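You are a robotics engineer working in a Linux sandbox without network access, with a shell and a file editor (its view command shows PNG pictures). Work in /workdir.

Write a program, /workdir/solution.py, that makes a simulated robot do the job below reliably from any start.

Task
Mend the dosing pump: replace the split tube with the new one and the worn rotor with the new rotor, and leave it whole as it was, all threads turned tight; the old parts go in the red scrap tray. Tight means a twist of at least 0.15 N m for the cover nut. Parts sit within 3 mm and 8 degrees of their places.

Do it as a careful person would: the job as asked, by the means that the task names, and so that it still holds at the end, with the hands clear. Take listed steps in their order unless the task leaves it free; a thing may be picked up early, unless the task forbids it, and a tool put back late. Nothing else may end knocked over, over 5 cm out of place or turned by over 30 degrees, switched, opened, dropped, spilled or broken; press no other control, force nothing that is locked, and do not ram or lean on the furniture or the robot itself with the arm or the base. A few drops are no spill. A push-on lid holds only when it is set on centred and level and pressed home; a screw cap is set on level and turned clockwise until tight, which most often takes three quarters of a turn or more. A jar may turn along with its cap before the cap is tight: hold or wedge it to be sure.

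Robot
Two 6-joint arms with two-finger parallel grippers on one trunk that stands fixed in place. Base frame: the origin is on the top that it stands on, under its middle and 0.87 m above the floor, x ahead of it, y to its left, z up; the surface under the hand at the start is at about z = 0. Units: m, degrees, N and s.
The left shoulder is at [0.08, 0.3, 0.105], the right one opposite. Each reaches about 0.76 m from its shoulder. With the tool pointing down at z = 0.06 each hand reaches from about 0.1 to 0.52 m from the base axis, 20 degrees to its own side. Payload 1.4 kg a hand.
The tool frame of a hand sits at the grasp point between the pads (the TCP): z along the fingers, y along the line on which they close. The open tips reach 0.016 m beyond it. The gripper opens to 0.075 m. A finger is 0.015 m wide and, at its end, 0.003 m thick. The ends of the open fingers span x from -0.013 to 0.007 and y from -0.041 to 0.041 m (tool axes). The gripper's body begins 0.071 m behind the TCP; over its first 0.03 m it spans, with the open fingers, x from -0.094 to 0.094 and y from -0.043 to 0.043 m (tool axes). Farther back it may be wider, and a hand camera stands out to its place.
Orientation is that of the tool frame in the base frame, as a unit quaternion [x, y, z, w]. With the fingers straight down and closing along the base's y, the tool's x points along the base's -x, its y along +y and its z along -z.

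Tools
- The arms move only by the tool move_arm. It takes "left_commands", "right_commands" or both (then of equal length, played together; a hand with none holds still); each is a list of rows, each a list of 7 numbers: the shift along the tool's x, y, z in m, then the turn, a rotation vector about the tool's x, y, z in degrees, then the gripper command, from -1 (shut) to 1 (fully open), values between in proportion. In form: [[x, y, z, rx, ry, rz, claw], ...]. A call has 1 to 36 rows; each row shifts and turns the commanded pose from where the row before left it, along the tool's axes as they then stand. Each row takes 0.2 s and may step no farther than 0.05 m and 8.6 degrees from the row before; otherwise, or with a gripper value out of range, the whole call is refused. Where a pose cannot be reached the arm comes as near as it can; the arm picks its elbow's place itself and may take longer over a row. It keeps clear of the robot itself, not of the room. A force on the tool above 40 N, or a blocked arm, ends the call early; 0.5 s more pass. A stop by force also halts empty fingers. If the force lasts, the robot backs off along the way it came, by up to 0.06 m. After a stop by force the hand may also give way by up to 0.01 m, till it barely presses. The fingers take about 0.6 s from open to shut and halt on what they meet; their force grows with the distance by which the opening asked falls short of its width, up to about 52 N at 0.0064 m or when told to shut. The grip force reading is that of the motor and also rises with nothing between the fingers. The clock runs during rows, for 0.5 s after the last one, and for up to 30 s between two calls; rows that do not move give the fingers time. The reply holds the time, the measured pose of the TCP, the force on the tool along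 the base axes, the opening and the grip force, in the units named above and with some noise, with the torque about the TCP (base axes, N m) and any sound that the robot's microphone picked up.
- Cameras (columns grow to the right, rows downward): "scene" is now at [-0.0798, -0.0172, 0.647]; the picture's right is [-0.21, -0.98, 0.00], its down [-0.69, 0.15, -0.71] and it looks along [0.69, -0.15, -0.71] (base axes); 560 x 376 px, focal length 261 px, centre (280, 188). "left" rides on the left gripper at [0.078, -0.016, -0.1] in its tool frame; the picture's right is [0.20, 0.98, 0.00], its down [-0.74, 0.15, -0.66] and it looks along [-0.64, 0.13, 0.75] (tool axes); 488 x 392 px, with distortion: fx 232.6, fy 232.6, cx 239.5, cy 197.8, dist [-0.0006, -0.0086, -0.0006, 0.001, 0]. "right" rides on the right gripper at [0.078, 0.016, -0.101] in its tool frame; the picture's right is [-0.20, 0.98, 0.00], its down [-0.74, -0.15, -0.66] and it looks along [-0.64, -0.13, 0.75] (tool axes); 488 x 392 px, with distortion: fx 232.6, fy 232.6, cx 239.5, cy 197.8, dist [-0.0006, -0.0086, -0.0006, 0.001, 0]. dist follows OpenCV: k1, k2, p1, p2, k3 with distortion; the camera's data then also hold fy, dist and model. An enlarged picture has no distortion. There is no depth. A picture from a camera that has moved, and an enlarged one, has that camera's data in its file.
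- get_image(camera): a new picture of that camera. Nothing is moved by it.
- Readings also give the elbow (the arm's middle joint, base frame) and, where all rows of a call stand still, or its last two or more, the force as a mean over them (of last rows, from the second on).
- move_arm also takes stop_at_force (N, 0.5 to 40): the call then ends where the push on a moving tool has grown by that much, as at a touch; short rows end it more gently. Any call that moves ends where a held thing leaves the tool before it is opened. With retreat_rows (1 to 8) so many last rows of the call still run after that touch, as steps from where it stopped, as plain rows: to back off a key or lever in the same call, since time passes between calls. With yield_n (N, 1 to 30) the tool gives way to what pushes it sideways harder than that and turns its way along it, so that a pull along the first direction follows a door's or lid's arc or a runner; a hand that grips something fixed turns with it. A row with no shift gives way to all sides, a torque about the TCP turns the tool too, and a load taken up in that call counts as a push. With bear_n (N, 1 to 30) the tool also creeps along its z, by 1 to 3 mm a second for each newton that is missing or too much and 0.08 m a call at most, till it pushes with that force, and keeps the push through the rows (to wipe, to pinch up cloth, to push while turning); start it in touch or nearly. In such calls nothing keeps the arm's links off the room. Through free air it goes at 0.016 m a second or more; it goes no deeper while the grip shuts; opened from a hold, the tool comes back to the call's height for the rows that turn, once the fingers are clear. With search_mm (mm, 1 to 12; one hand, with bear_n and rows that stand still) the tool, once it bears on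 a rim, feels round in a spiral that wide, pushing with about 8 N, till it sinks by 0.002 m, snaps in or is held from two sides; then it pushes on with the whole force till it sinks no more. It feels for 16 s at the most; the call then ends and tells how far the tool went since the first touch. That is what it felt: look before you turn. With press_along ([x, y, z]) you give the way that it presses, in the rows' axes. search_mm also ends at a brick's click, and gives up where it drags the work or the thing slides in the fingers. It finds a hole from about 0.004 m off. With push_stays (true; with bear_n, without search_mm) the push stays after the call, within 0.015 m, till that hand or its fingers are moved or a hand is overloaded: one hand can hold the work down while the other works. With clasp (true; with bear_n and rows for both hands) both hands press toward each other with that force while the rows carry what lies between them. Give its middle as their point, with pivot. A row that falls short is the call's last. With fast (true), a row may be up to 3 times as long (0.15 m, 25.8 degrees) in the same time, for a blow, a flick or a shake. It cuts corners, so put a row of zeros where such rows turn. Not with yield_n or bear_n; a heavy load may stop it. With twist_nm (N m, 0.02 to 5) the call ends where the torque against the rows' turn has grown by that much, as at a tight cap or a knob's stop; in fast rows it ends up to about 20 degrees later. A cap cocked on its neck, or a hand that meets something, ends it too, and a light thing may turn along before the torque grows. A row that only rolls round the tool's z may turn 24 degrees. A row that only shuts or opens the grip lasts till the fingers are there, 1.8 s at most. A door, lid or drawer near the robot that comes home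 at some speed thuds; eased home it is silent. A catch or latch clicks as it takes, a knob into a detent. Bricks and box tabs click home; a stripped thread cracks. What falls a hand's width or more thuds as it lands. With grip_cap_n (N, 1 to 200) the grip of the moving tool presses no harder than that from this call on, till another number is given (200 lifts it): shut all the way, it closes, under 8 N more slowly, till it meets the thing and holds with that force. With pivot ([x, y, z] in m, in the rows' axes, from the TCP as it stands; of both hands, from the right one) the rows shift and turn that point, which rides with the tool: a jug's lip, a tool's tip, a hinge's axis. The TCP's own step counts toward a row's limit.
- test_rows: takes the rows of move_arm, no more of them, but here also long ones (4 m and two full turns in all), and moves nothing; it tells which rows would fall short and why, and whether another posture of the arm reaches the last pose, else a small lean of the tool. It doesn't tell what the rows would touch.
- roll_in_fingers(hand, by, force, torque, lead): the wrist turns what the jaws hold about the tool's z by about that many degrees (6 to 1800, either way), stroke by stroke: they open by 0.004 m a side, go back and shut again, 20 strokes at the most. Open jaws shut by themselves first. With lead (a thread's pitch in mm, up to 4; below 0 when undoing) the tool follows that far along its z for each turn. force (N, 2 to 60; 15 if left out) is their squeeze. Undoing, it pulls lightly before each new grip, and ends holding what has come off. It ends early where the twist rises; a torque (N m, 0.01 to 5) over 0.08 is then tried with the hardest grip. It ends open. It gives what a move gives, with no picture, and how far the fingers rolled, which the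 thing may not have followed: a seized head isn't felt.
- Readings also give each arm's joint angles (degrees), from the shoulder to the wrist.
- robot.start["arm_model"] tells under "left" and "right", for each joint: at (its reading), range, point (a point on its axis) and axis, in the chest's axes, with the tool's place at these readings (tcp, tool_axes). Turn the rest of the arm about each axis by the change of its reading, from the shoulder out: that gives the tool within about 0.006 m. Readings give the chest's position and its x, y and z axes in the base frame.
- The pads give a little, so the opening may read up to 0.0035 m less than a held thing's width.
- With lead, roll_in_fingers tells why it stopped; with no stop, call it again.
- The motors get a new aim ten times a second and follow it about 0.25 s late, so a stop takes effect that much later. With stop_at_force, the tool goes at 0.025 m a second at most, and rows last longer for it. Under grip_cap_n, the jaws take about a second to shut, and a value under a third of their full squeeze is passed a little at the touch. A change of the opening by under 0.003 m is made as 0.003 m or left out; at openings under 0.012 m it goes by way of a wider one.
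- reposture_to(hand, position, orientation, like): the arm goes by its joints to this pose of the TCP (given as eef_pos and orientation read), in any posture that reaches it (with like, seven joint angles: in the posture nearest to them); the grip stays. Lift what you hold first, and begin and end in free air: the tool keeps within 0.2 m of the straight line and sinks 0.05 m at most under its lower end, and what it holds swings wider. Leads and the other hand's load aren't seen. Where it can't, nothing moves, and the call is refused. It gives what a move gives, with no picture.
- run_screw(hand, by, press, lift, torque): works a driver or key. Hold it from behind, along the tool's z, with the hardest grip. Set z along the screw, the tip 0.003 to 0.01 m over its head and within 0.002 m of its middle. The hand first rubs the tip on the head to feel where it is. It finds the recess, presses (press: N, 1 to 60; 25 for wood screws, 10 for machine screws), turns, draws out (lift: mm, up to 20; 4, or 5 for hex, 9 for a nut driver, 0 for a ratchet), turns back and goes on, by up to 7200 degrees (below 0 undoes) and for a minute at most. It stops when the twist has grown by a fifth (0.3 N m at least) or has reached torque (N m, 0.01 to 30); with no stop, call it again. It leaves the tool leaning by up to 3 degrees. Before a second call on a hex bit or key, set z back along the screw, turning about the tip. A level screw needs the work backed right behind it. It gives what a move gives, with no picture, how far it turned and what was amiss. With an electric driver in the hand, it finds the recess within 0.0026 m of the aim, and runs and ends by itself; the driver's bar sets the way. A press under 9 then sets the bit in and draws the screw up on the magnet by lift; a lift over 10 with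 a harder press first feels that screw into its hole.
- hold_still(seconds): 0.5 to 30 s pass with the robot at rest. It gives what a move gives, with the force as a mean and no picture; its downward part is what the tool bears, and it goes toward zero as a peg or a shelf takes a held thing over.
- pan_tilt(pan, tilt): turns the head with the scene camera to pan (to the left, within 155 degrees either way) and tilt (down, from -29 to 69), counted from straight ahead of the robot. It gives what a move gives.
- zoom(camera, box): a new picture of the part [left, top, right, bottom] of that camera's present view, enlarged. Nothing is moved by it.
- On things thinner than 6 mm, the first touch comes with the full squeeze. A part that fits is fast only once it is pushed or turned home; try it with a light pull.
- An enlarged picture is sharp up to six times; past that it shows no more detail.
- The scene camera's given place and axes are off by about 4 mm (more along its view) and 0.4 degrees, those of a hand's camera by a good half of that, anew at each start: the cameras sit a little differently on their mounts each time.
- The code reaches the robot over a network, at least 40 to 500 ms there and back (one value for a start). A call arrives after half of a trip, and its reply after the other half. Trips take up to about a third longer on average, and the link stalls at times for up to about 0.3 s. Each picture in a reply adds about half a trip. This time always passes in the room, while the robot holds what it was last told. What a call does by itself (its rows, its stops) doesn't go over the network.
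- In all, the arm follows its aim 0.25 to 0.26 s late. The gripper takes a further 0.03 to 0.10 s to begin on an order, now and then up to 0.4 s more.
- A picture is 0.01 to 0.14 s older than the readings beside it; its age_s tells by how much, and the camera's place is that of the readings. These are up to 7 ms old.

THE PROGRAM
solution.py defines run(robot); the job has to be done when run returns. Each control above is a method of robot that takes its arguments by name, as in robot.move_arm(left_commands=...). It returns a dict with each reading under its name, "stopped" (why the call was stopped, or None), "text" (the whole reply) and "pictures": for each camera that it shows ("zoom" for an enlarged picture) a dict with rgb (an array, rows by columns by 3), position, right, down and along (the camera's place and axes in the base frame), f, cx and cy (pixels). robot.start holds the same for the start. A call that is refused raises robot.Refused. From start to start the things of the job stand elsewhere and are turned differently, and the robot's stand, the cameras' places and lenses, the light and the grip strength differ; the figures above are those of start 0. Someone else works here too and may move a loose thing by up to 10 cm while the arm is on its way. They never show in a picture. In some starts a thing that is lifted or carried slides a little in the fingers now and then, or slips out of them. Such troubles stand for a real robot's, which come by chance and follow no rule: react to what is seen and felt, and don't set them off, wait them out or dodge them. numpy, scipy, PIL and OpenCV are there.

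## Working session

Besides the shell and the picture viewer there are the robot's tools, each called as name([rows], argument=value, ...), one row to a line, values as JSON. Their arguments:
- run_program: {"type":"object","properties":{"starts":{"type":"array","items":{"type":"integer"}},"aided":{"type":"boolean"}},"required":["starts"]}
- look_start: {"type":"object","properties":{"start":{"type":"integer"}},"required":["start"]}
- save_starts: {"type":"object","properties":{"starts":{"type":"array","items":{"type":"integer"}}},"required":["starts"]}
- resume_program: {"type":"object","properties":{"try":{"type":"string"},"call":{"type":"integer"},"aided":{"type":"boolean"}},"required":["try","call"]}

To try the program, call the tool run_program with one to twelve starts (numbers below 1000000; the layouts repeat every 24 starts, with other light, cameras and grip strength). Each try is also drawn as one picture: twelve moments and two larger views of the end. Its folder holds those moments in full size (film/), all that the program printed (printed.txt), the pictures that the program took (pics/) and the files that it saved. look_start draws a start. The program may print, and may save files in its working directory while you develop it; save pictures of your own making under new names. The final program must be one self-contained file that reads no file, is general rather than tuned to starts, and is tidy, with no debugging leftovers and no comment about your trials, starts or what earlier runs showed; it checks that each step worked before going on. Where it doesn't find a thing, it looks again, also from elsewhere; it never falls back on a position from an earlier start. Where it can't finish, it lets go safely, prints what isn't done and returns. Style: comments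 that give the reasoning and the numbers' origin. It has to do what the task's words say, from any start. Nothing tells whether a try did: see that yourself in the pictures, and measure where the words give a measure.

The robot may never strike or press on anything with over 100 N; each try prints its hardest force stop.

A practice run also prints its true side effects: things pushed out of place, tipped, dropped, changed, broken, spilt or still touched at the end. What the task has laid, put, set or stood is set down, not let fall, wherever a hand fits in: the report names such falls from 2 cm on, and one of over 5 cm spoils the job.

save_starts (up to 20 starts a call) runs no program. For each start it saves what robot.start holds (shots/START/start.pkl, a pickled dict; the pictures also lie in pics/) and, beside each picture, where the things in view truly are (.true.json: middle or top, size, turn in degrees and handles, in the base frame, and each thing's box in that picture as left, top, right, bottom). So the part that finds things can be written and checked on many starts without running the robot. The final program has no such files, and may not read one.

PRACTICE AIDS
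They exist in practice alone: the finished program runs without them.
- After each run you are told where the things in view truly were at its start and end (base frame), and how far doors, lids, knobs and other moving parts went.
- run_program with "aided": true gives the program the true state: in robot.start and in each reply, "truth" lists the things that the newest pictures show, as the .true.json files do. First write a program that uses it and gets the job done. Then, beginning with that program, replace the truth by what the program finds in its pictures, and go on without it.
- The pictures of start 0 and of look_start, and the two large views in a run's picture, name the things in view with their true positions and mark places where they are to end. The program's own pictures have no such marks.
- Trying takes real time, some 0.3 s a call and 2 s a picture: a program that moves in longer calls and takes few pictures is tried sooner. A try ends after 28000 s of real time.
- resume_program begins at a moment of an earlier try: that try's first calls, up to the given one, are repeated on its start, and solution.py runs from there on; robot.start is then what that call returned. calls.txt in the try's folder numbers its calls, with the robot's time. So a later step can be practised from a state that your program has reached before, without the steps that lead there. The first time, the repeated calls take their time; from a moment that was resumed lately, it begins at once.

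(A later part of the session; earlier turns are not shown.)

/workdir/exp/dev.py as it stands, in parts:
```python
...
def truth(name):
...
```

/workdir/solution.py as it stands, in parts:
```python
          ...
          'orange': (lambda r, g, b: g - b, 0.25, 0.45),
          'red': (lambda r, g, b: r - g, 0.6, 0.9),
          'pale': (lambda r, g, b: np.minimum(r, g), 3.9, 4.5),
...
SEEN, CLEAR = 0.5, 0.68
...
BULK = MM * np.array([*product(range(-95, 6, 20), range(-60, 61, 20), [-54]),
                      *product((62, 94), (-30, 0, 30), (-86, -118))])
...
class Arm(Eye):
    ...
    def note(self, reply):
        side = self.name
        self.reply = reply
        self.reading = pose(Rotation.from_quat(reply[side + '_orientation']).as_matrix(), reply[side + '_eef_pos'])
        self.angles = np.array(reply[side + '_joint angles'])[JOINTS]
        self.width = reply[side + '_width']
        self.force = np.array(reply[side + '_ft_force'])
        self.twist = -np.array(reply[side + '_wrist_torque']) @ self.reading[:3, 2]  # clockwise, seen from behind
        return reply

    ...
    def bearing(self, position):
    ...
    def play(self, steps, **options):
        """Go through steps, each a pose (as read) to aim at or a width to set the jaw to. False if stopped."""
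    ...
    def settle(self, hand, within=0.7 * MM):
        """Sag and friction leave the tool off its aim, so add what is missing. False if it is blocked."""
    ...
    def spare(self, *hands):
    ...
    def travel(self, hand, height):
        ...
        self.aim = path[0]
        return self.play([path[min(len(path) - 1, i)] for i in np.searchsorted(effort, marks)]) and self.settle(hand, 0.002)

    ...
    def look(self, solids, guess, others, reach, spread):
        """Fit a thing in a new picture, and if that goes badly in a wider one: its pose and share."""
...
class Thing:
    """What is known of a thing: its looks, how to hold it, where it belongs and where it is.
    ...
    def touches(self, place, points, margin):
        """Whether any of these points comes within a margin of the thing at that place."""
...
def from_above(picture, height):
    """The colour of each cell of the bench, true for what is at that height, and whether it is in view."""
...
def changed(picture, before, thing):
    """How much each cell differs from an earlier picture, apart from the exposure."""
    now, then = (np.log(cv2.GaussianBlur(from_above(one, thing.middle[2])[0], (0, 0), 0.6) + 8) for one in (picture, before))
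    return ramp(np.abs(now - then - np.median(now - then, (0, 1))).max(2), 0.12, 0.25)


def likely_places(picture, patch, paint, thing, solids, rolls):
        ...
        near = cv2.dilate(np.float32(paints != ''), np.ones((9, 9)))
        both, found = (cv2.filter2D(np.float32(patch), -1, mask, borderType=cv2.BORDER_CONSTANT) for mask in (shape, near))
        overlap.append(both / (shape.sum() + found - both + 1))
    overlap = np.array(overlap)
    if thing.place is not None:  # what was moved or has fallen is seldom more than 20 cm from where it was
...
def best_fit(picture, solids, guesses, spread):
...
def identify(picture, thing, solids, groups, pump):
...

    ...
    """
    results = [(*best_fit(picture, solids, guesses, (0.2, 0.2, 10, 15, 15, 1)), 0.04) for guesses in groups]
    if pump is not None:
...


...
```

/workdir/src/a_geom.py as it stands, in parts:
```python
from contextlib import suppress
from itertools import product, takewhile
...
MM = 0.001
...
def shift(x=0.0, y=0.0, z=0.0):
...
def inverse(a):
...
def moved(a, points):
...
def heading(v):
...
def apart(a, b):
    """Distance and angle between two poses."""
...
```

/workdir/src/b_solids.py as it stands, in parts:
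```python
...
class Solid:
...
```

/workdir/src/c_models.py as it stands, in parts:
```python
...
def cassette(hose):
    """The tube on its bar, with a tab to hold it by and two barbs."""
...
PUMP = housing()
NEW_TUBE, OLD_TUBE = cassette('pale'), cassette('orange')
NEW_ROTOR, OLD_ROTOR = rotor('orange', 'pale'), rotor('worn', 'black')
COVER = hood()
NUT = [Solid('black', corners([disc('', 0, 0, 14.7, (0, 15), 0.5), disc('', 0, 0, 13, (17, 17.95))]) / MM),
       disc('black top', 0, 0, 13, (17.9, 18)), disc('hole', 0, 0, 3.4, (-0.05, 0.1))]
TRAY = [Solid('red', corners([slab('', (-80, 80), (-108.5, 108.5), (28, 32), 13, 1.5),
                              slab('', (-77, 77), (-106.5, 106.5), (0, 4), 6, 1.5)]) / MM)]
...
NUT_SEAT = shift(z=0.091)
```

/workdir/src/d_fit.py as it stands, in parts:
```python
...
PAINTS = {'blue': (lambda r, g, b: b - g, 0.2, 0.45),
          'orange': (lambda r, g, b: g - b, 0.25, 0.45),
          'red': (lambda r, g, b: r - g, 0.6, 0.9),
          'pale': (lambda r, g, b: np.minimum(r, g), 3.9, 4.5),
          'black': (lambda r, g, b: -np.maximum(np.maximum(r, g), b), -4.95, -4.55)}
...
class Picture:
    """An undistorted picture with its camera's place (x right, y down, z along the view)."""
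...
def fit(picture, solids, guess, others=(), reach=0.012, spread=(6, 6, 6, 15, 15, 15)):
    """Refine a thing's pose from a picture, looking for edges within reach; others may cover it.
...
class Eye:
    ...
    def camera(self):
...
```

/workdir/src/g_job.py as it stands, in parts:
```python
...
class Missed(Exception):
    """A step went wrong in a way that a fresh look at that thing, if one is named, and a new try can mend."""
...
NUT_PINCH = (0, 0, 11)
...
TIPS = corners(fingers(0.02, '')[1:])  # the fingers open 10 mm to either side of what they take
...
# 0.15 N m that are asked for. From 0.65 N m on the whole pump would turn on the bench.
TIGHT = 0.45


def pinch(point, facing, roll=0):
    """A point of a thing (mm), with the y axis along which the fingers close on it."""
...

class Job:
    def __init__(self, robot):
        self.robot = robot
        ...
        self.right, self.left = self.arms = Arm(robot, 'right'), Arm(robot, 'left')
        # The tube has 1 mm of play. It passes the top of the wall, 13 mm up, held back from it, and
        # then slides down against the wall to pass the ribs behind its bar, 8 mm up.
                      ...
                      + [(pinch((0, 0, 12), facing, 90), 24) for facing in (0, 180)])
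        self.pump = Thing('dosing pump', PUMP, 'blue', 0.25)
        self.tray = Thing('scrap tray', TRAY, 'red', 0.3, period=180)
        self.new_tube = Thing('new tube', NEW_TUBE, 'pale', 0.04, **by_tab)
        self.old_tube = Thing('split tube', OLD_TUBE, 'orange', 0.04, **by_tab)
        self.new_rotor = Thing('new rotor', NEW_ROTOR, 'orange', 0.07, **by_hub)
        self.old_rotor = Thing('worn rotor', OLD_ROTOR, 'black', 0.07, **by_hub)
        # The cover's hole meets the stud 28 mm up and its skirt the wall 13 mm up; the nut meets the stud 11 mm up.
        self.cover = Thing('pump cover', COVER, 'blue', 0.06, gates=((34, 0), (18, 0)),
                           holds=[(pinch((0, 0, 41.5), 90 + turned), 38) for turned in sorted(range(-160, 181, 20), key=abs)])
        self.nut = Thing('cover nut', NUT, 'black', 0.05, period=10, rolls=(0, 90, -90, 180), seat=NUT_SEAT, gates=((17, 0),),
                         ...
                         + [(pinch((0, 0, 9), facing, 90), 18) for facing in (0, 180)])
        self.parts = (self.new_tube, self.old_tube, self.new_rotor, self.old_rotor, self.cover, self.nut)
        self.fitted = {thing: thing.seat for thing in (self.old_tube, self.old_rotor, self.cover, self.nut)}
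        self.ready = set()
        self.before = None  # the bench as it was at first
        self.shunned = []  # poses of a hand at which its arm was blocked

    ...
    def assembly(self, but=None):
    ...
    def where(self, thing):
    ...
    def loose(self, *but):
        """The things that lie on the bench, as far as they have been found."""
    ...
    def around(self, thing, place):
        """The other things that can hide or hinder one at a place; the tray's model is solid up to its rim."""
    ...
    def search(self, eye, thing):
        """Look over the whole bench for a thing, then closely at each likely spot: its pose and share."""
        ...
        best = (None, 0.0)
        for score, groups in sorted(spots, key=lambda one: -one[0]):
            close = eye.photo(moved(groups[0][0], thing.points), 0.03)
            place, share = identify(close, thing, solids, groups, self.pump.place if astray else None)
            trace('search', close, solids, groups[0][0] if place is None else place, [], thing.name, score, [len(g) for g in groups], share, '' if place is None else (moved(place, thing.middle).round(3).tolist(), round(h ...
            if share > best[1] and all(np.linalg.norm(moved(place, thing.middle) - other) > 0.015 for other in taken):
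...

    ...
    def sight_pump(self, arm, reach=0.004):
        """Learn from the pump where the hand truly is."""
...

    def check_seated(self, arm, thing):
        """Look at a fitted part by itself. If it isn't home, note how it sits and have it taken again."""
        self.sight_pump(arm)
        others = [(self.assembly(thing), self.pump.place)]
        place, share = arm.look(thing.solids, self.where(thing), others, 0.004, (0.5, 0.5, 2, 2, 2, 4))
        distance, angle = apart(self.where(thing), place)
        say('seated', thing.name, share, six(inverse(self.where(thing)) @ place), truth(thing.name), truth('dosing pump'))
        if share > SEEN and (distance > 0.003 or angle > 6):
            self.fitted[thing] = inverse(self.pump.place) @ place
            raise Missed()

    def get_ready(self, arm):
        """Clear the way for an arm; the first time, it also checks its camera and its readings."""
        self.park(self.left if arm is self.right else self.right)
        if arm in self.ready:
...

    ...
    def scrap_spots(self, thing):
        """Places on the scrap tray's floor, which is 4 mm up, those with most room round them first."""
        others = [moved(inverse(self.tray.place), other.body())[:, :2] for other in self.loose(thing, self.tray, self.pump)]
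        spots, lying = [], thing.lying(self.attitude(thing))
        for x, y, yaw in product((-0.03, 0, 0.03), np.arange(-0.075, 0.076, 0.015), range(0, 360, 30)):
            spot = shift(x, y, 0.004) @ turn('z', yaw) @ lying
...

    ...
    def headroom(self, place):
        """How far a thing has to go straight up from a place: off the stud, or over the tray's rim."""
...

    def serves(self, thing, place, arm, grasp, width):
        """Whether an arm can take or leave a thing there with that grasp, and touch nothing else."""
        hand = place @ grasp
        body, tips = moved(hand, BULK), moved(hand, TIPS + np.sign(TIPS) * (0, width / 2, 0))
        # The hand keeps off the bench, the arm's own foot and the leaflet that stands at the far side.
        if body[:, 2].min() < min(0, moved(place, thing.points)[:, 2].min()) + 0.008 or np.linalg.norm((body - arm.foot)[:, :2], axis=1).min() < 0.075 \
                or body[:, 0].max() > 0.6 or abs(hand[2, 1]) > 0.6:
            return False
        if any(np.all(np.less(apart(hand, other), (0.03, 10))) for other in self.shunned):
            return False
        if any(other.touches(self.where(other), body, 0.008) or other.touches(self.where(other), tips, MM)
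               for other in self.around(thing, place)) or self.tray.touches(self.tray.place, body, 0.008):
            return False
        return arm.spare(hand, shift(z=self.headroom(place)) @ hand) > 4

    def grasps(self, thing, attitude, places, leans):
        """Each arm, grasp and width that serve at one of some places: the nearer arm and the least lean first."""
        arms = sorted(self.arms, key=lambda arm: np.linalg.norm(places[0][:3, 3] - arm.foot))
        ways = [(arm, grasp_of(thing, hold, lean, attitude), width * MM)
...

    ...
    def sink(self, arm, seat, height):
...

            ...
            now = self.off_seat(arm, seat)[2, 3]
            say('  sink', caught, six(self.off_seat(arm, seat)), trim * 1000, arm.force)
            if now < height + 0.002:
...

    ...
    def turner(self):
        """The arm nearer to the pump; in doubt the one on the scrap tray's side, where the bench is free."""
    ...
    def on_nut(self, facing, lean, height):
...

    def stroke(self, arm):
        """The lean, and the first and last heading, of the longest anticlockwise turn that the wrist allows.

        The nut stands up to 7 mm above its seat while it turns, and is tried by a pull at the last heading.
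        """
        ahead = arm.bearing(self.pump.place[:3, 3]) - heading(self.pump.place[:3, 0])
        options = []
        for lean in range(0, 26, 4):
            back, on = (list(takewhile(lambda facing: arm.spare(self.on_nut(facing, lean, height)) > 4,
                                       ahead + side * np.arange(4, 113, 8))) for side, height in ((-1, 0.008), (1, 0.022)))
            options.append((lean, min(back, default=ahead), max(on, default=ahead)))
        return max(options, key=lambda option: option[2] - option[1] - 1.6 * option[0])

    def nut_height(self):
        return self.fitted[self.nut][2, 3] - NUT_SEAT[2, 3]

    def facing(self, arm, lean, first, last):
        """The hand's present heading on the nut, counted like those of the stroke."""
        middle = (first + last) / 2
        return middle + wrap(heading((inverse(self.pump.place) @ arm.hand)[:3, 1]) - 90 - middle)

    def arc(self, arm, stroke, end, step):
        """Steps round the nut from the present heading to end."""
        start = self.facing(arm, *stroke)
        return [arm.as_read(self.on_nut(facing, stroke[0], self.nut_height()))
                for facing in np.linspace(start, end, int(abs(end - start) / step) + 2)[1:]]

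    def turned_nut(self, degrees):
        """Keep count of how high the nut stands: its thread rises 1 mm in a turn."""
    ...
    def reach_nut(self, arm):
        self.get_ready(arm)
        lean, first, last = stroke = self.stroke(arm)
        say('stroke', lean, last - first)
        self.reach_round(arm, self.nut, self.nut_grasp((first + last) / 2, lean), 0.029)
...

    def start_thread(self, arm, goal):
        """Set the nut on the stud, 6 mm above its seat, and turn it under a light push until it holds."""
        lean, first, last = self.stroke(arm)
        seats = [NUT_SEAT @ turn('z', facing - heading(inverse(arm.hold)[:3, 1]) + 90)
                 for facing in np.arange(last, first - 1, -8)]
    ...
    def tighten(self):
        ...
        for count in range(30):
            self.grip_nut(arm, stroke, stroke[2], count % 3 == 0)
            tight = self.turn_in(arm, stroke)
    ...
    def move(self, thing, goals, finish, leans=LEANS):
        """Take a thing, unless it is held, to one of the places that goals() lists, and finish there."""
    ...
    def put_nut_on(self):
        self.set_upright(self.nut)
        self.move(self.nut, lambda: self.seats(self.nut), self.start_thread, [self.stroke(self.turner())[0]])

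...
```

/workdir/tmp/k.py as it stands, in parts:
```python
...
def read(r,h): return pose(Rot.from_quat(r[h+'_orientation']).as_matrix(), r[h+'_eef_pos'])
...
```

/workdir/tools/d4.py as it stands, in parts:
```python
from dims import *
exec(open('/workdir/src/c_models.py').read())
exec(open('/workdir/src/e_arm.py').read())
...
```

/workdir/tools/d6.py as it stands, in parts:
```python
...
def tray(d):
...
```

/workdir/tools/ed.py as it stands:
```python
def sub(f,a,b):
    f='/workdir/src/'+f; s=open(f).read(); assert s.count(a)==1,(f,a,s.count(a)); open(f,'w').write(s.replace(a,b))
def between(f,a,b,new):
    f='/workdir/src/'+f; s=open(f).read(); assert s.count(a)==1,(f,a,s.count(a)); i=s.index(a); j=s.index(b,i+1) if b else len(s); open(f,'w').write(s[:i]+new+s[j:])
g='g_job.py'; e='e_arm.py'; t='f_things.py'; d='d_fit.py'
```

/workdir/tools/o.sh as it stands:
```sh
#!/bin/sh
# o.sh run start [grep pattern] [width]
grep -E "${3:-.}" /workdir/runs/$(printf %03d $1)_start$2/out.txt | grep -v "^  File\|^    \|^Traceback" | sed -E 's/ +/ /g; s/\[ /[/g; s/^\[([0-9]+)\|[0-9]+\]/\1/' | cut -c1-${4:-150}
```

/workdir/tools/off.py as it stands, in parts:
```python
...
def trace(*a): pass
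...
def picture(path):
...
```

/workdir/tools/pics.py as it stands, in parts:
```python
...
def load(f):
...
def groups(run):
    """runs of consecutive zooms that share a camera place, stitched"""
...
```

```bash
cd /workdir; grep -E "\] pump 0\.[0-5]" runs/02[3-6]_*/out.txt | awk -F: '{print $1}' | sort | uniq -c; grep -E "\] sight split tube 0\.[0-5]" runs/02[3-6]_*/out.txt | cut -c1-120;  grep -E "\] seated new rotor" runs/02[3-6]_*/out.txt | sed -E 's/ +/ /g' | cut -c6-190
```

```text
     15 runs/023_start74/out.txt
runs/026_start102/out.txt:[511|733] sight split tube 0.5248 [-0.4  0.6 -0.7 -0.4  0.5 -0. ]
runs/026_start105/out.txt:[729|1878] sight split tube 0.5592 [ 0.9 -1.6 -1.6  0.   0.3 -0. ]
runs/026_start96/out.txt:[369|696] sight split tube 0.5965 [0.6 1.9 0.4 0.2 0.1 0.2]
runs/026_start97/out.txt:[418|899] sight split tube 0.5906 [-0.7 -0.8 -0.7 -0.1  0.   0.1]
runs/026_start97/out.txt:[423|912] sight split tube 0.5137 [-0.1  0.7  0.9  0.1  0.2 -0.1]
runs/026_start97/out.txt:[445|950] sight split tube 0.5848 [-0.7  0.5  0.1  1.  -0.2 -0.1]
023_start72/out.txt:[434|694] seated new rotor 0.8 [ 2.5 1.4 -1.8 3.3 -3.1 -0.3] ([0.34, -0.059, 0.058], 117.0, 0) ([0.334, -0.061, 0.051], -63.0, 0)
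023_start72/out.txt:[496|788] seated new rotor 0.9204 [-0.1 -0.2 0.6 0.1 0.1 0.2] ([0.34, -0.059, 0.058], 117.0, 0) ([0.334, -0.061, 0.051], -63.0, 0)
023_start75/out.txt:[420|721] seated new rotor 0.7668 [ 0.2 0. 0.5 -0.2 -0.1 0.1] ([0.37, -0.063, 0.058], 86.0, 0) ([0.363, -0.062, 0.051], -94.0, 0)
023_start76/out.txt:[477|744] seated new rotor 0.778 [-0.5 -0. 0.5 -0.1 0. 0.5] ([0.28, -0.031, 0.058], 61.0, 0) ([0.275, -0.027, 0.051], -119.0, 0)
023_start78/out.txt:[556|822] seated new rotor 0.8654 [-0.3 -0.2 0.2 0.1 0.3 0. ] ([0.317, -0.061, 0.058], 93.0, 0) ([0.311, -0.062, 0.051], -87.0, 0)
023_start79/out.txt:[448|734] seated new rotor 0.6812 [-0.6 -0.2 0.2 0.4 0. -0.1] ([0.228, -0.061, 0.058], 125.0, 0) ([0.223, -0.065, 0.051], -55.0, 0)
023_start80/out.txt:[444|737] seated new rotor 0.754 [ 0.8 0.2 -0.8 1.5 -0.7 0. ] ([0.284, -0.047, 0.058], 101.0, 0) ([0.279, -0.047, 0.051], -79.0, 0)
023_start81/out.txt:[538|832] seated new rotor 0.7268 [ 0.1 -0.1 0.2 0.3 -0. 0.1] ([0.23, 0.002, 0.058], -106.0, 0) ([0.224, 0.004, 0.051], -106.0, 0)
023_start82/out.txt:[452|745] seated new rotor 0.6987 [ 0.2 0.3 0.5 -0.3 -0. 0. ] ([0.396, -0.024, 0.058], 110.0, 0) ([0.391, -0.026, 0.051], -70.0, 0)
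023_start83/out.txt:[485|751] seated new rotor 0.7863 [ 0.3 0.4 -1.3 0.8 0.1 0.2] ([0.282, -0.074, 0.058], -88.0, 0) ([0.275, -0.074, 0.051], -88.0, 0)
024_start100/out.txt:[622|905] seated new rotor 0.7586 [-0.4 0.3 0.4 0.1 -0.1 -0.1] ([0.28, -0.03, 0.058], 61.0, 0) ([0.275, -0.027, 0.051], -119.0, 0)
024_start74/out.txt:[642|821] seated new rotor 0.777 [ 1.6 1.4 -1.5 3.1 -2.1 -0.2] ([0.316, -0.071, 0.058], -60.0, 0) ([0.311, -0.074, 0.051], -60.0, 0)
024_start77/out.txt:[597|861] seated new rotor 0.8347 [-0.2 0.2 -0.2 -0.5 0.1 0. ] ([0.228, -0.014, 0.058], -112.0, 0) ([0.222, -0.012, 0.051], -112.0, 0)
026_start101/out.txt:[911|2280] seated new rotor 0.7512 [ 0.5 -0.2 -0.1 -0.2 0.1 -0.3] ([0.228, -0.014, 0.058], -113.0, 0) ([0.222, -0.012, 0.051], -112.0, 0)
026_start102/out.txt:[678|989] seated new rotor 0.7212 [-0.3 -0.1 0.6 0.2 0.2 -0.1] ([0.318, -0.062, 0.058], 93.0, 0) ([0.311, -0.062, 0.051], -87.0, 0)
026_start103/out.txt:[715|1380] seated new rotor 0.7614 [-1.6 -0.9 -1.1 -2.8 1.9 -0.1] ([0.225, -0.062, 0.058], 123.0, 0) ([0.22, -0.065, 0.051], -57.0, 0)
026_start104/out.txt:[830|2195] seated new rotor 0.7309 [ 0.1 0. -0.2 0.1 -0. -0.3] ([0.281, -0.044, 0.058], 98.0, 0) ([0.275, -0.046, 0.051], -81.0, 0)
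026_start105/out.txt:[915|2173] seated new rotor 0.7429 [-0.2 -0.1 0.4 0.3 -0. -0.2] ([0.23, 0.002, 0.058], -107.0, 0) ([0.224, 0.004, 0.051], -106.0, 0)
026_start106/out.txt:[986|1629] seated new rotor 0.8997 [-0.3 -0. 0.7 -0.1 0. -0.2] ([0.396, -0.023, 0.058], 110.0, 0) ([0.391, -0.025, 0.051], -70.0, 0)
026_start96/out.txt:[595|1160] seated new rotor 0.8142 [-0.4 -0.1 -0.1 -0.1 0.3 -0.1] ([0.339, -0.058, 0.058], 117.0, 0) ([0.334, -0.061, 0.051], -63.0, 0)
026_start97/out.txt:[812|1709] seated new rotor 0.7847 [ 0.4 0.1 0.5 -0.4 -0.4 -0.2] ([0.37, -0.02, 0.058], -105.0, 0) ([0.364, -0.018, 0.051], -105.0, 0)
026_start98/out.txt:[779|1981] seated new rotor 0.7077 [-0. -0.1 0.3 0.3 -0. 0. ] ([0.317, -0.072, 0.058], -60.0, 0) ([0.311, -0.074, 0.051], -60.0, 0)
026_start99/out.txt:[2247|5502] seated new rotor 0.7235 [ 0.3 -0. 0.3 -0.3 -0. -0. ] ([0.37, -0.063, 0.058], 86.0, 0) ([0.364, -0.062, 0.051], -93.0, 0)
```

```bash
cd /workdir; tools/o.sh 26 102 "#" 60 | awk '$1>=505 && $1<=512'; tools/o.sh 26 97 "#" 60 | awk '$1>=418 && $1<=446'; cd tools; n=$(./o.sh 26 102 "#" 60 | awk '$1==511{print substr($2,2)}' | head -1); m=$(./o.sh 26 97 "#" 60 | awk '$1==423{print substr($2,2)}' | head -1); python3 tr.py 26_102 1.0 2 ${n}r $n; cp ../tmp/m.png ../tmp/m1.png; python3 tr.py 26_97 1.0 2 ${m}r $m; cd ..; python3 - <<'P'
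import cv2,numpy as np
I=[cv2.imread('tmp/%s.png'%n) for n in('m1','m')]; w=max(i.shape[1] for i in I)
cv2.imwrite('tmp/m.png',np.vstack([np.pad(i,((0,0),(0,w-i.shape[1]),(0,0))) for i in I]))
P
```

```text
511 #43 look 0.52
511 #44 look 0.56
418 #40 look 0.59
418 #41 look 0.61
423 #42 look 0.51
423 #43 look 0.53
436 #44 look 0.86
436 #45 look 0.89
445 #46 look 0.58
445 #47 look 0.61
```

View /workdir/tmp/m.png

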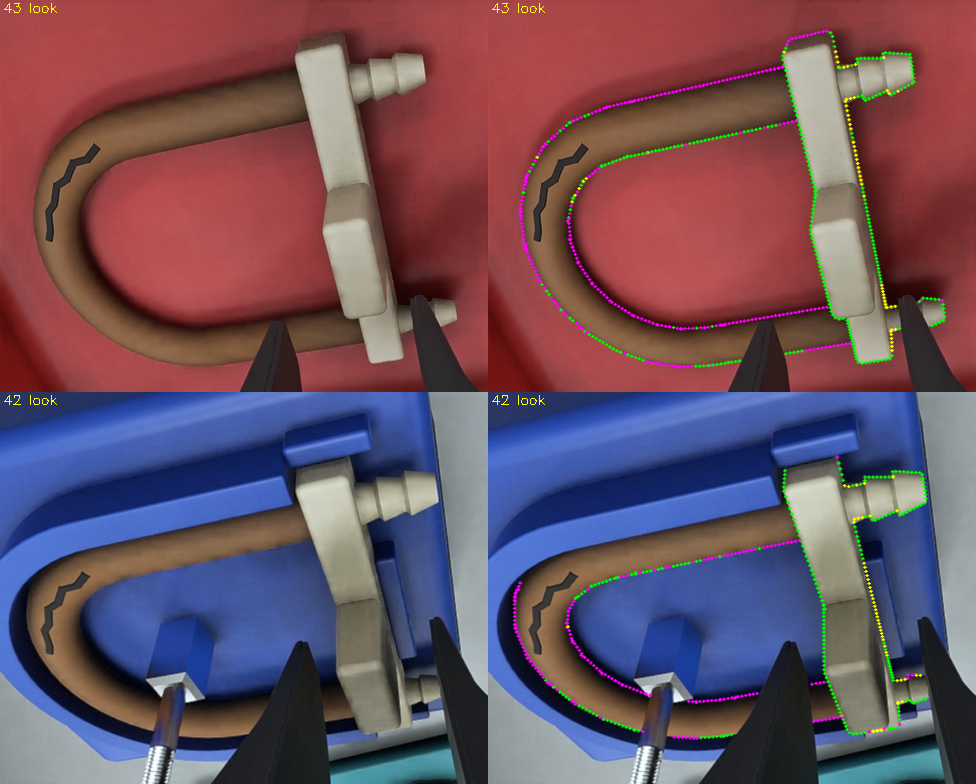

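```bash
cd /workdir/tools; cat > q13.py <<'P'
from off import *
import re
res=[]
for dd in sorted(glob.glob('/workdir/runs/02[36]_start*')):
    L=open(dd+'/out.txt').read().split('\n'); T=None; n=0
    for l in L:
        m=re.search(r'#(\d+) look',l)
        if m: n=int(m[1])
        m=re.search(r'sight split tube ([\d.]+)',l)
        if m and float(m[1])<0.75:
            T=T or pickle.load(open(dd+'/trace.pkl','rb')); q=T[n]['pics'][0]; pic=Picture(dict(q,rgb=cv2.imdecode(q['jpg'],1)))
            pic.blind=[([Solid(p,x/MM) for p,x in S],P) for S,P in T[n]['others']]; place=pic.camera@T[n]['things'][0][1]; row=[]
            for lo,hi in((0.25,0.45),(0.15,0.3),(0.08,0.22),(0.03,0.15)):
                PAINTS['brown']=(PAINTS['orange'][0],lo,hi); S=cassette('brown')
                row.append(fit(pic,S,place,[],0.004,(2,2,8,15,15,6))[1])
            row.append(fit(pic,cassette('hose'),place,[],0.004,(2,2,8,15,15,6))[1])
            PAINTS['brown']=(PAINTS['orange'][0],0.08,0.22); row.append(fit(pic,cassette('brown'),shift(0.025,0.02)@place,[],0.004,(2,2,8,15,15,6))[1]);row.append(fit(pic,cassette('hose'),shift(0.025,0.02)@place,[],0.004,(2,2,8,15,15,6))[1])
            res.append(row)
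res=np.array(res); print(len(res)); print(res.min(0),res.mean(0),res.max(0),sep='\n')
P
OMP_NUM_THREADS=1 timeout 560 python3 q13.py
```

```text
21
[0.54  0.667 0.674 0.676 0.674 0.    0.112]
[0.66  0.778 0.801 0.811 0.835 0.065 0.23 ]
[0.754 0.864 0.899 0.912 0.936 0.209 0.397]
```

```bash
cd /workdir/tools; python3 - <<'P'
from ed import *
sub('c_models.py',"cassette('pale'), cassette('orange')","cassette('pale'), cassette('brown')")
sub(d,"""          'red': (""","""          'brown': (lambda r, g, b: g - b, 0.1, 0.25),
          'red': (""")
between(g,'    def check_seated','    def get_ready','''    def check_seated(self, arm, thing):
        """Look at a fitted part by itself. If it isn't home, note how it sits and have the step done again."""
        self.sight_pump(arm)
        home, others = self.where(thing), [(self.assembly(thing), self.pump.place)]
        place, share = arm.look(thing.solids, home, others, 0.004, (0.5, 0.5, 2, 2, 2, 4))
        say('seated', thing.name, share, six(inverse(self.where(thing)) @ place), truth(thing.name), truth('dosing pump'))
        if share < SEEN:
            raise Missed()
        distance, angle = apart(home @ shift(*thing.middle), place @ shift(*thing.middle))
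        if distance > 0.003 or angle > 6:
            self.fitted[thing] = inverse(self.pump.place) @ place
            raise Missed()

''')
between(g,"        # The tube has 1 mm of play.","        self.parts = ","""        self.pump = Thing('dosing pump', PUMP, 'blue', 0.25)
        self.tray = Thing('scrap tray', TRAY, 'red', 0.3, period=180)
        self.new_tube = Thing('new tube', NEW_TUBE, 'pale', 0.04, **BY_TAB)
        self.old_tube = Thing('split tube', OLD_TUBE, 'brown', 0.04, **BY_TAB)
        self.new_rotor = Thing('new rotor', NEW_ROTOR, 'orange', 0.07, **BY_HUB)
        self.old_rotor = Thing('worn rotor', OLD_ROTOR, 'black', 0.07, **BY_HUB)
        self.cover = Thing('pump cover', COVER, 'blue', 0.06, **BY_KNOB)
        self.nut = Thing('cover nut', NUT, 'black', 0.05, **BY_RIM)
""")
sub(g,'''class Job:
''','''# The tube has 1 mm of play. It passes the top of the wall, 13 mm up, held back from it, and then
# slides down against the wall to pass the ribs behind its bar, 8 mm up.
BY_TAB = dict(gates=((19, -1.3), (10, 0.2)),
              holds=[(pinch((0, -51.5, 27), facing), 26 if facing % 180 else 11) for facing in (0, 180, 90, 270)])
# The shaft's square begins 22 mm up. A rotor that has fallen over is taken by its ends or its faces.
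BY_HUB = dict(period=180, rolls=(0, 90, -90, 180), gates=((27, 0),),
              holds=[(pinch((0, 0, 17), facing), 51 if facing % 180 else 20) for facing in (0, 180, 90, 270)]
              + [(pinch((0, 0, 12), facing, 90), 24) for facing in (0, 180)])
# The cover's hole meets the stud 28 mm up, and its skirt the wall 13 mm up.
BY_KNOB = dict(gates=((34, 0), (18, 0)),
               holds=[(pinch((0, 0, 41.5), 90 + turned), 38) for turned in sorted(range(-160, 181, 20), key=abs)])
# The nut meets the stud 11 mm up.
BY_RIM = dict(period=10, rolls=(0, 90, -90, 180), seat=NUT_SEAT, gates=((17, 0),),
              holds=[(pinch(NUT_PINCH, facing), 29) for facing in range(0, 360, 18)]
              + [(pinch((0, 0, 9), facing, 90), 18) for facing in (0, 180)])


class Job:
    """What is known of the bench, and the steps of the job."""

''')
sub(g,"        self.ready = set()\n","        self.ready = set()  # the arms that have had their first look at the pump\n")
sub(g,"""        self.fitted = {thing: thing.seat for""","""        # The parts that are on the pump, each with its pose in the pump's frame.
        self.fitted = {thing: thing.seat for""")
sub(g,"for score, groups in sorted(spots, key=lambda one: -one[0]):","for _, groups in sorted(spots, key=lambda one: -one[0]):")
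sub(g,"thing.name, score, [len(g) for g in groups], share","thing.name, _, [len(g) for g in groups], share")
sub(g,"""        others = [moved(inverse(self.tray.place), other.body())[:, :2] for other in self.loose(thing, self.tray, self.pump)]
""","""        others = [moved(inverse(self.tray.place), other.body())[:, :2]
                  for other in self.loose(thing, self.tray, self.pump)]
""")
between(g,'    def serves(self','    def grasps(self','''    def serves(self, thing, place, arm, grasp, width):
        """Whether an arm can take or leave a thing there with that grasp, and touch nothing else."""
        hand = place @ grasp
        body, tips = moved(hand, BULK), moved(hand, TIPS + np.sign(TIPS) * (0, width / 2, 0))
        # The hand keeps off the bench, the arm's own foot and the far side, where the leaflet stands.
        if body[:, 2].min() < min(0, moved(place, thing.points)[:, 2].min()) + 0.008 or body[:, 0].max() > 0.6:
            return False
        if np.linalg.norm((body - arm.foot)[:, :2], axis=1).min() < 0.075:
            return False
        # Leaning sideways by over 37 degrees, the lower finger would meet the bench first.
        if abs(hand[2, 1]) > 0.6 or any(np.all(np.less(apart(hand, other), (0.03, 10))) for other in self.shunned):
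            return False
        if any(other.touches(self.where(other), body, 0.008) or other.touches(self.where(other), tips, MM)
               for other in self.around(thing, place)) or self.tray.touches(self.tray.place, body, 0.008):
            return False
        return arm.spare(hand, shift(z=self.headroom(place)) @ hand) > 4

''')
sub(g,'''    def facing(self, arm, lean, first, last):
        """The hand's present heading on the nut, counted like those of the stroke."""
        middle = (first + last) / 2
''','''    def facing(self, arm, stroke):
        """The hand's present heading on the nut, counted like those of the stroke."""
        middle = (stroke.first + stroke.last) / 2
''')
s=open('/workdir/src/g_job.py').read()
s=s.replace('self.facing(arm, *stroke)','self.facing(arm, stroke)').replace('stroke[0]','stroke.lean').replace('stroke[2]','stroke.last').replace('self.stroke(self.turner())[0]','self.stroke(self.turner()).lean')
open('/workdir/src/g_job.py','w').write(s)
between(g,'    def stroke(self','    def nut_height','''    def stroke(self, arm):
        """The longest anticlockwise turn on the nut that the wrist allows without much lean.

        The nut stands up to 7 mm above its seat while it turns, and is tried by a pull at the last heading.
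        """
        ahead = arm.bearing(self.pump.place[:3, 3]) - heading(self.pump.place[:3, 0])

        def end(lean, side, height):
            reached = takewhile(lambda facing: arm.spare(self.on_nut(facing, lean, height)) > 4,
                                ahead + side * np.arange(4, 113, 8))
            return [ahead, *reached][-1]

        strokes = [Stroke(lean, end(lean, -1, 0.008), end(lean, 1, 0.022)) for lean in range(0, 26, 4)]
        return max(strokes, key=lambda stroke: stroke.last - stroke.first - 1.6 * stroke.lean)

''')
sub(g,'''TIGHT = 0.45
''','''TIGHT = 0.45
Stroke = namedtuple('Stroke', 'lean first last')  # the hand's lean on the nut, and its headings in the pump's frame
''')
sub('a_geom.py','from contextlib','from collections import namedtuple\nfrom contextlib')
sub(g,'''    def start_thread(self, arm, goal):''','''    def start_thread(self, arm):''')
sub(g,'''        lean, first, last = self.stroke(arm)
        seats =''','''        _, first, last = self.stroke(arm)
        seats =''')
sub(g,'''        lean, first, last = stroke
        self.turned_nut(first - last)''','''        _, first, last = stroke
        self.turned_nut(first - last)''')
sub(g,'''        self.move(self.nut, lambda: self.seats(self.nut), self.start_thread, [self.stroke(self.turner()).lean])''','''        self.move(self.nut, lambda: self.seats(self.nut), lambda arm, _: self.start_thread(arm),
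                  leans=[self.stroke(self.turner()).lean])''')
sub(e,'''        return self.play([path[min(len(path) - 1, i)] for i in np.searchsorted(effort, marks)]) and self.settle(hand, 0.002)''','''        steps = [path[min(len(path) - 1, i)] for i in np.searchsorted(effort, marks)]
        return self.play(steps) and self.settle(hand, 0.002)''')
sub(e,"        self.reply = reply\n","")
sub(e,"        self.force = np.array(reply[side + '_ft_force'])\n","")
sub(g,"trim * 1000, arm.force)","trim * 1000)")
sub(t,'''    now, then = (np.log(cv2.GaussianBlur(from_above(one, thing.middle[2])[0], (0, 0), 0.6) + 8) for one in (picture, before))
''','''    now, then = (np.log(cv2.GaussianBlur(from_above(one, thing.middle[2])[0], (0, 0), 0.6) + 8)
                 for one in (picture, before))
''')
sub(t,'''        both, found = (cv2.filter2D(np.float32(patch), -1, mask, borderType=cv2.BORDER_CONSTANT) for mask in (shape, near))
''','''        both, found = (cv2.filter2D(np.float32(patch), -1, mask, borderType=cv2.BORDER_CONSTANT)
                       for mask in (shape, near))
''')
between(t,"    results = [(*best_fit","    say(","""    flat, loose = (0.2, 0.2, 10, 15, 15, 1), (10, 10, 10, 15, 15, 8)
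    results = [(*best_fit(picture, solids, guesses, flat), 0.04) for guesses in groups]
    if pump is not None:
        middle = moved(groups[0][0], thing.middle)
        ray = picture.camera[:3, 3] - middle
        for level in (0, 0.05, 0.08):  # the bench, the pump's deck and wall, its cover
            raised = shift(*ray * level / ray[2])
            if level == 0 or np.linalg.norm((moved(raised, middle) - pump[:3, 3])[:2]) < 0.09:
                results += [(*best_fit(picture, solids, [raised @ guess for guess in guesses], loose), 0)
                            for guesses in groups]
""")
P
cd ..; tools/final.sh; sed -n '/# Taking and leaving/,$p' solution.py
```

```text
1522 lines []
    # Taking and leaving -----------------------------------------------------------------------

    def reach_round(self, arm, thing, grasp, width):
        """Bring the open fingers round a thing, looking again on the way down."""
        self.get_ready(arm)
        arm.grip(min(OPEN, width + 0.02))
        start = self.where(thing)
        just_over = moved(start, thing.points)[:, 2].max() - (start @ grasp @ shift(z=PINCH))[2, 3] + 0.012
        across = (start @ grasp)[:3, 1]
        away = (UP - across * across[2]) / (1 - across[2] ** 2)  # upward, but square to the way the fingers close
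        for height, reach in ((max(self.headroom(start), just_over + 0.01), 0.03), (just_over, 0.004), (0, 0.004)):
            start = self.where(thing)
            hand = shift(*away * height) @ start @ grasp
            if not (arm.travel(hand, ABOVE_ALL) if height > just_over else arm.settle(hand)):
                self.shunned.append(start @ grasp)
                raise Missed()
            self.sight(arm, thing, reach)
            if apart(start, self.where(thing))[0] > reach + 0.005:  # it has been moved
                raise Missed()
        arm.settle(self.where(thing) @ grasp)

    def take(self, arm, thing, grasp, width):
        if abs(arm.grip(0) - width) > 0.004:
            raise Missed(thing)
        thing.place = self.where(thing)
        self.fitted.pop(thing, None)
        arm.load, arm.hold, arm.bite = thing, inverse(arm.hand) @ thing.place, arm.width
        arm.hold[1, 3] -= (arm.hold @ grasp @ shift(z=PINCH))[1, 3]  # the fingers centre what they close on
        arm.line(shift(z=self.headroom(thing.place)) @ arm.as_true(arm.aim), step=0.006)
        self.check_load(arm)

    def check_load(self, arm):
        if arm.width < arm.bite - 0.004:
            thing, arm.load = arm.load, None
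            thing.place = arm.hand @ arm.hold
            raise Missed(thing)

    def let_go(self, arm):
        """Ease the push, open just enough to clear the thing, and rise."""
        arm.line(shift(z=arm.lag() - 0.002) @ arm.as_true(arm.aim))
        thing, arm.load = arm.load, None
        thing.place = arm.hand @ arm.hold
        arm.grip(min(OPEN, arm.bite + 0.016))
        arm.line(shift(z=max(self.headroom(thing.place), 0.03)) @ arm.hand, step=0.01)

    def carry(self, arm, place):
        arrived = arm.travel(place @ inverse(arm.hold), STUD_TOP + 0.01)
        self.check_load(arm)
        if not arrived:
            self.shunned.append(shift(z=-self.headroom(place)) @ place @ inverse(arm.hold))
            raise Missed()

    def set_down(self, arm, goal, base=None):
        """Lower the load by feel; base is the thing that it goes into, which gets a last look."""
        thing = arm.load
        self.carry(arm, shift(z=0.045) @ goal)
        self.sight_load(arm)
        if base:
            within = inverse(base.place) @ goal
            self.sight(arm, base, 0.025)
            goal = base.place @ within
        if not arm.settle(shift(z=0.012) @ goal @ inverse(arm.hold), 0.0015):
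            self.shunned.append(goal @ inverse(arm.hold))
            raise Missed()
        arm.touch_down(0.036)
        self.check_load(arm)
        self.let_go(arm)
        self.sight(arm, thing, 0.008)

    # Fitting parts ----------------------------------------------------------------------------

    def over_seat(self, arm, seat, height):
        return self.pump.place @ shift(z=height) @ seat @ inverse(arm.hold)

    def off_seat(self, arm, seat):
        return inverse(self.pump.place @ seat) @ arm.hand @ arm.hold

    def line_up(self, arm, seat, height):
        """Look at the pump and the load, and correct, until there is little left to correct."""
        for reach in (0.012, 0.004, 0.004, 0.004):
            self.sight_pump(arm, reach)
            self.sight_load(arm)
            off = self.off_seat(arm, seat)
            arm.settle(self.over_seat(arm, seat, height), 0.5 * MM)
            if np.hypot(*off[:2, 3]) < 0.0015 and apart(off, np.eye(4))[1] < 1:
                break

    def sink(self, arm, seat, height):
        """Ease the load down to a height above its seat. True if it got there.

        Each step aims 4 mm lower, about 3 N for these soft arms, and adds sideways what the last one
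        missed. A load that is caught would stick if it were dragged, so it hops from try to try, along
        a spiral of up to 2.5 mm and turned to and fro by up to 3.5 degrees.
        """
        trim, caught = np.zeros(2), 0
        level = self.off_seat(arm, seat)[2, 3]
        while caught < 30:
            far = np.sqrt(caught / 30)
            aside = 0.0025 * far * np.array([np.cos(caught * 0.9), np.sin(caught * 0.9)])
            target = self.over_seat(arm, shift(*aside) @ seat, max(level - 0.004, height - 0.002) - 0.003 * far)
            target[:3, :3] = turn('z', 3.5 * far * np.sin(caught * 2))[:3, :3] @ target[:3, :3]
            hop = [0.007 + 0.003 * far] * 2 if caught > 1 else []
            arm.play([arm.as_read(shift(*trim, up) @ target) for up in (*hop, 0)])
            self.check_load(arm)
            trim = np.clip(trim + (target - arm.hand)[:2, 3], -0.005, 0.005)
            now = self.off_seat(arm, seat)[2, 3]
            if now < height + 0.002:
                return True
            level, caught = (now, 0) if now < level - 0.001 else (level, caught + 1)
        return False

    def lower_in(self, arm, seat, end=0.0):
        """From above the stud through each gate down to end, above the seat. True if it got there."""
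        thing = arm.load
        over = self.headroom(self.pump.place @ seat)
        self.carry(arm, self.pump.place @ shift(z=over) @ seat)
        if over > thing.gates[0, 0] + 0.01:
            self.line_up(arm, seat, over)
            arm.line(self.over_seat(arm, seat, thing.gates[0, 0]), step=0.005)
        for (gate, back), below in zip(thing.gates, [*thing.gates[1:, 0], end]):
            self.line_up(arm, shift(y=back) @ seat, gate)
            if not self.sink(arm, shift(y=back) @ seat, below):
                return False
        return True

    def insert(self, arm, goal):
        thing, seat = arm.load, inverse(self.pump.place) @ goal
        if not self.lower_in(arm, seat):
            raise Missed()
        arm.line(shift(z=-0.008) @ arm.as_true(arm.aim), step=0.004)  # press it home with about 7 N
        self.let_go(arm)
        self.fitted[thing] = seat
        self.check_seated(arm, thing)

    # The nut ----------------------------------------------------------------------------------

    def turner(self):
        """The arm nearer to the pump; in doubt the one on the scrap tray's side, where the bench is free."""
        between = 0.75 * self.pump.place[:3, 3] + 0.25 * self.tray.place[:3, 3]
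        return min(self.arms, key=lambda arm: np.linalg.norm(between - arm.foot))

    def nut_grasp(self, facing, lean):
        return grasp_of(self.nut, pinch(NUT_PINCH, facing), lean)

    def on_nut(self, facing, lean, height):
        return self.pump.place @ NUT_SEAT @ shift(z=height) @ self.nut_grasp(facing, lean)

    def stroke(self, arm):
        """The longest anticlockwise turn on the nut that the wrist allows without much lean.

        The nut stands up to 7 mm above its seat while it turns, and is tried by a pull at the last heading.
        """
        ahead = arm.bearing(self.pump.place[:3, 3]) - heading(self.pump.place[:3, 0])

        def end(lean, side, height):
            reached = takewhile(lambda facing: arm.spare(self.on_nut(facing, lean, height)) > 4,
                                ahead + side * np.arange(4, 113, 8))
            return [ahead, *reached][-1]

        strokes = [Stroke(lean, end(lean, -1, 0.008), end(lean, 1, 0.022)) for lean in range(0, 26, 4)]
        return max(strokes, key=lambda stroke: stroke.last - stroke.first - 1.6 * stroke.lean)

    def nut_height(self):
        return self.fitted[self.nut][2, 3] - NUT_SEAT[2, 3]

    def facing(self, arm, stroke):
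        """The hand's present heading on the nut, counted like those of the stroke."""
        middle = (stroke.first + stroke.last) / 2
        return middle + wrap(heading((inverse(self.pump.place) @ arm.hand)[:3, 1]) - 90 - middle)

    def arc(self, arm, stroke, end, step):
        """Steps round the nut from the present heading to end."""
        start = self.facing(arm, stroke)
        return [arm.as_read(self.on_nut(facing, stroke.lean, self.nut_height()))
                for facing in np.linspace(start, end, int(abs(end - start) / step) + 2)[1:]]

    def turned_nut(self, degrees):
        """Keep count of how high the nut stands: its thread rises 1 mm in a turn."""
        self.fitted[self.nut] = NUT_SEAT @ shift(z=np.clip(self.nut_height() + degrees / 360 * MM, 0, 0.007))

    def reach_nut(self, arm):
        self.get_ready(arm)
        lean, first, last = stroke = self.stroke(arm)
        self.reach_round(arm, self.nut, self.nut_grasp((first + last) / 2, lean), 0.029)
        return stroke

    def grip_nut(self, arm, stroke, facing, look):
        """Open, go round to a heading and shut there. The pump creeps a little, so look at times."""
        arm.play([0.044, *self.arc(arm, stroke, facing, 20)], fast=True)
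        for higher in (0, 0.002, 0.004):  # too low, the fingers shut on the cover's knob
            if look or higher:
                self.sight_pump(arm)
            arm.settle(self.on_nut(facing, stroke.lean, self.nut_height() + higher), 0.0012)
            if abs(arm.grip(0) - 0.029) < 0.004:
                return
            arm.grip(0.044)
        raise Missed(self.pump)

    def comes_off(self, arm):
        """Try the nut by aiming 10 mm higher, which the soft arm turns into a pull of 7 N at most.

        The arm's give can look like a rise, so a likely one is pulled farther and measured against the pump.
        """
        level, start = arm.reading[2, 3], shift(z=arm.lag()) @ arm.aim
        arm.play([shift(z=0.005) @ start, shift(z=0.01) @ start])
        if arm.reading[2, 3] - level > 0.0035:
            arm.play([shift(z=0.014) @ start])
            self.sight_pump(arm)
            height = self.off_seat(arm, NUT_SEAT)[2, 3]
            if height > 0.0115:
                return True
        arm.play([shift(z=0.005) @ start, start])
        return False

    def unscrew(self, arm):
        lean, first, last = stroke = self.reach_nut(arm)
        arm.hold = inverse(self.nut_grasp(last, lean))
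        for count in range(30):
            self.grip_nut(arm, stroke, first, count % 3 == 0)
            self.turned_nut(last - first)
            arm.play(self.arc(arm, stroke, last, 16), fast=True)
            if self.comes_off(arm):
                del self.fitted[self.nut]
                arm.load, arm.bite = self.nut, 0.029
                return self.check_load(arm)
        raise Trouble('the nut does not come off')

    def start_thread(self, arm):
        """Set the nut on the stud, 6 mm above its seat, and turn it under a light push until it holds."""
        _, first, last = self.stroke(arm)
        seats = [NUT_SEAT @ turn('z', facing - heading(inverse(arm.hold)[:3, 1]) + 90)
                 for facing in np.arange(last, first - 1, -8)]
        if not self.lower_in(arm, seats[0], 0.006):
            raise Missed()
        arm.line(self.over_seat(arm, seats[0], 0.001))
        arm.play([arm.as_read(self.over_seat(arm, seat, 0.001)) for seat in seats[1:]], twist_nm=TIGHT)
        self.check_load(arm)
        if self.comes_off(arm):
            raise Missed()
        self.let_go(arm)
        self.fitted[self.nut] = NUT_SEAT @ shift(z=0.006)

    def turn_in(self, arm, stroke):
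        """One clockwise stroke. Where it meets resistance it goes on by 3 degrees at a time, reading
        the twist at rest, since a stop on torque can come from friction too. True once the nut is tight."""
        _, first, last = stroke
        self.turned_nut(first - last)
        while self.facing(arm, stroke) > first + 10:
            if arm.play(self.arc(arm, stroke, first, 8), twist_nm=0.25):
                break
            for step in self.arc(arm, stroke, first, 3)[:16]:
                arm.play([step])
                if arm.twist > TIGHT:
                    return True
        return False

    def tighten(self):
        arm = self.turner()
        stroke = self.reach_nut(arm)
        for count in range(30):
            self.grip_nut(arm, stroke, stroke.last, count % 3 == 0)
            tight = self.turn_in(arm, stroke)
            if tight:
                self.fitted[self.nut] = NUT_SEAT
                arm.grip(0.044)
                arm.line(shift(z=0.025) @ arm.hand)
                return self.check_seated(arm, self.nut)
        raise Trouble('the nut does not get tight')

    # The steps --------------------------------------------------------------------------------

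    def move(self, thing, goals, finish, leans=LEANS):
        """Take a thing, unless it is held, to one of the places that goals() lists, and finish there."""
        for _ in range(3):
            aims, arm, start = goals(), self.holder(thing), self.where(thing)
            ways = [(arm, inverse(arm.hold), arm.bite)] if arm else self.grasps(thing, start, [start], leans)
            plan = direct = self.plan(thing, ways, aims)
            if aims and not direct:
                # The wrist can't turn that far or the arm can't reach: set it down between and take it anew.
                onward = self.grasps(thing, self.attitude(thing), aims[:24], leans)
                stops = self.free_spots(thing, moved(start, thing.middle), self.attitude(thing))
                plan = self.plan(thing, ways, [stop for stop in stops if self.plan(thing, onward, [stop])])
            if not plan:
                break
            arm, grasp, width, goal = plan
            if arm.load is None:
                self.reach_round(arm, thing, grasp, width)
                self.take(arm, thing, grasp, width)
            if direct:
                return finish(arm, goal)
            self.set_down(arm, goal)
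        raise Trouble('the %s is out of reach' % thing.name)

    def back_off(self, arm):
        """Open fingers that carry nothing, and rise straight up clear of everything."""
        if arm.load is None and arm.jaw == 0:
            arm.grip(min(OPEN, arm.width + 0.016))
        rise = STUD_TOP + 0.006 - moved(arm.hand, arm.lowest())[:, 2].min()
        if rise > 0:
            arm.line(shift(z=rise) @ arm.hand, step=0.006)

    def attempt(self, step):
        for _ in range(12):
            try:
                return step()
            except Missed as missed:
                for arm in self.arms:
                    self.back_off(arm)
                if missed.thing:
                    self.find(self.pump if missed.thing in self.fitted else missed.thing)
        raise Trouble('it went wrong again and again')

    def survey(self):
        toward = np.array([*BENCH.mean((0, 1)), 0]) - self.head.camera()[:3, 3]
        self.robot.pan_tilt(pan=heading(toward), tilt=heading((np.hypot(*toward[:2]), -toward[2])))
        self.head.wide = Picture(self.robot.get_image(camera='scene')['pictures']['scene'])
        for thing in (self.pump, self.tray, self.new_tube, self.new_rotor):
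            self.find(thing)
        self.before = self.head.photo(OVERVIEW, 0.03)

    def set_upright(self, thing):
        """Roll a thing that has fallen over by leaning the hand one way to take it and the other to leave it.

        The hand's body allows 66 degrees, and the thing drops the rest of a quarter turn by itself.
        """
        place = self.where(thing)
        if tilt(place) > TIPPED:
            rolled = min((place @ turn('x', roll) for roll in (66, -66)), key=tilt)
            self.move(thing, lambda: self.free_spots(thing, moved(place, thing.middle), rolled), self.set_down,
                      (0, 12, -12, 24, 30, 36, 42, -24, -28, -32))
            raise Missed(thing)

    def lay_by(self, thing):
        """The handiest place for what comes off the pump is 18 cm beside it, toward the arm that works there."""
        beside = self.pump.place[:3, 3] + (0, np.copysign(0.18, self.turner().foot[1]), 0)
        self.move(thing, lambda: self.free_spots(thing, beside, self.attitude(thing)), self.set_down)

    def take_off(self, thing):
        if thing is self.nut and thing in self.fitted:
            self.unscrew(self.turner())
        self.set_upright(thing)
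        self.lay_by(thing)

    def scrap(self, thing):
        self.move(thing, lambda: self.scrap_spots(thing), lambda arm, goal: self.set_down(arm, goal, self.tray))
        if not self.in_tray(thing, thing.place):
            raise Missed(thing)

    def put_in(self, thing):
        self.set_upright(thing)
        self.move(thing, lambda: self.seats(thing), self.insert)

    def put_nut_on(self):
        self.set_upright(self.nut)
        self.move(self.nut, lambda: self.seats(self.nut), lambda arm, _: self.start_thread(arm),
                  leans=[self.stroke(self.turner()).lean])

    def steps(self):
        return [('look over the bench', self.survey),
                ('take the nut off', lambda: self.take_off(self.nut)),
                ('take the cover off', lambda: self.take_off(self.cover)),
                ('scrap the worn rotor', lambda: self.scrap(self.old_rotor)),
                ('scrap the split tube', lambda: self.scrap(self.old_tube)),
                ('fit the new tube', lambda: self.put_in(self.new_tube)),
                ('fit the new rotor', lambda: self.put_in(self.new_rotor)),
                ('put the cover on', lambda: self.put_in(self.cover)),
                ('put the nut on', self.put_nut_on),
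                ('tighten the nut', self.tighten)]

    def clear(self, arm):
        """Leave a hand empty and out of the way. What it can't lay by, it lowers until something bears it."""
        if arm.load:
            with suppress(Exception):
                self.lay_by(arm.load)
        if arm.load:
            arm.touch_down(arm.hand[2, 3])
            self.let_go(arm)
        self.back_off(arm)
        self.park(arm)


def run(robot):
    job = Job(robot)
    steps = job.steps()
    try:
        while steps:
            job.attempt(steps[0][1])
            del steps[0]
        print('The pump is mended, and the old parts are in the scrap tray.')
    except Exception as trouble:  # whatever it is, the hands still have to be cleared
        print('Stopped: %s. Not done: %s.' % (trouble, ', '.join(name for name, _ in steps)))
    for arm in job.arms:
        try:
            job.clear(arm)
        except Exception as trouble:
            print('The %s arm could not be parked: %s.' % (arm.name, trouble))
```

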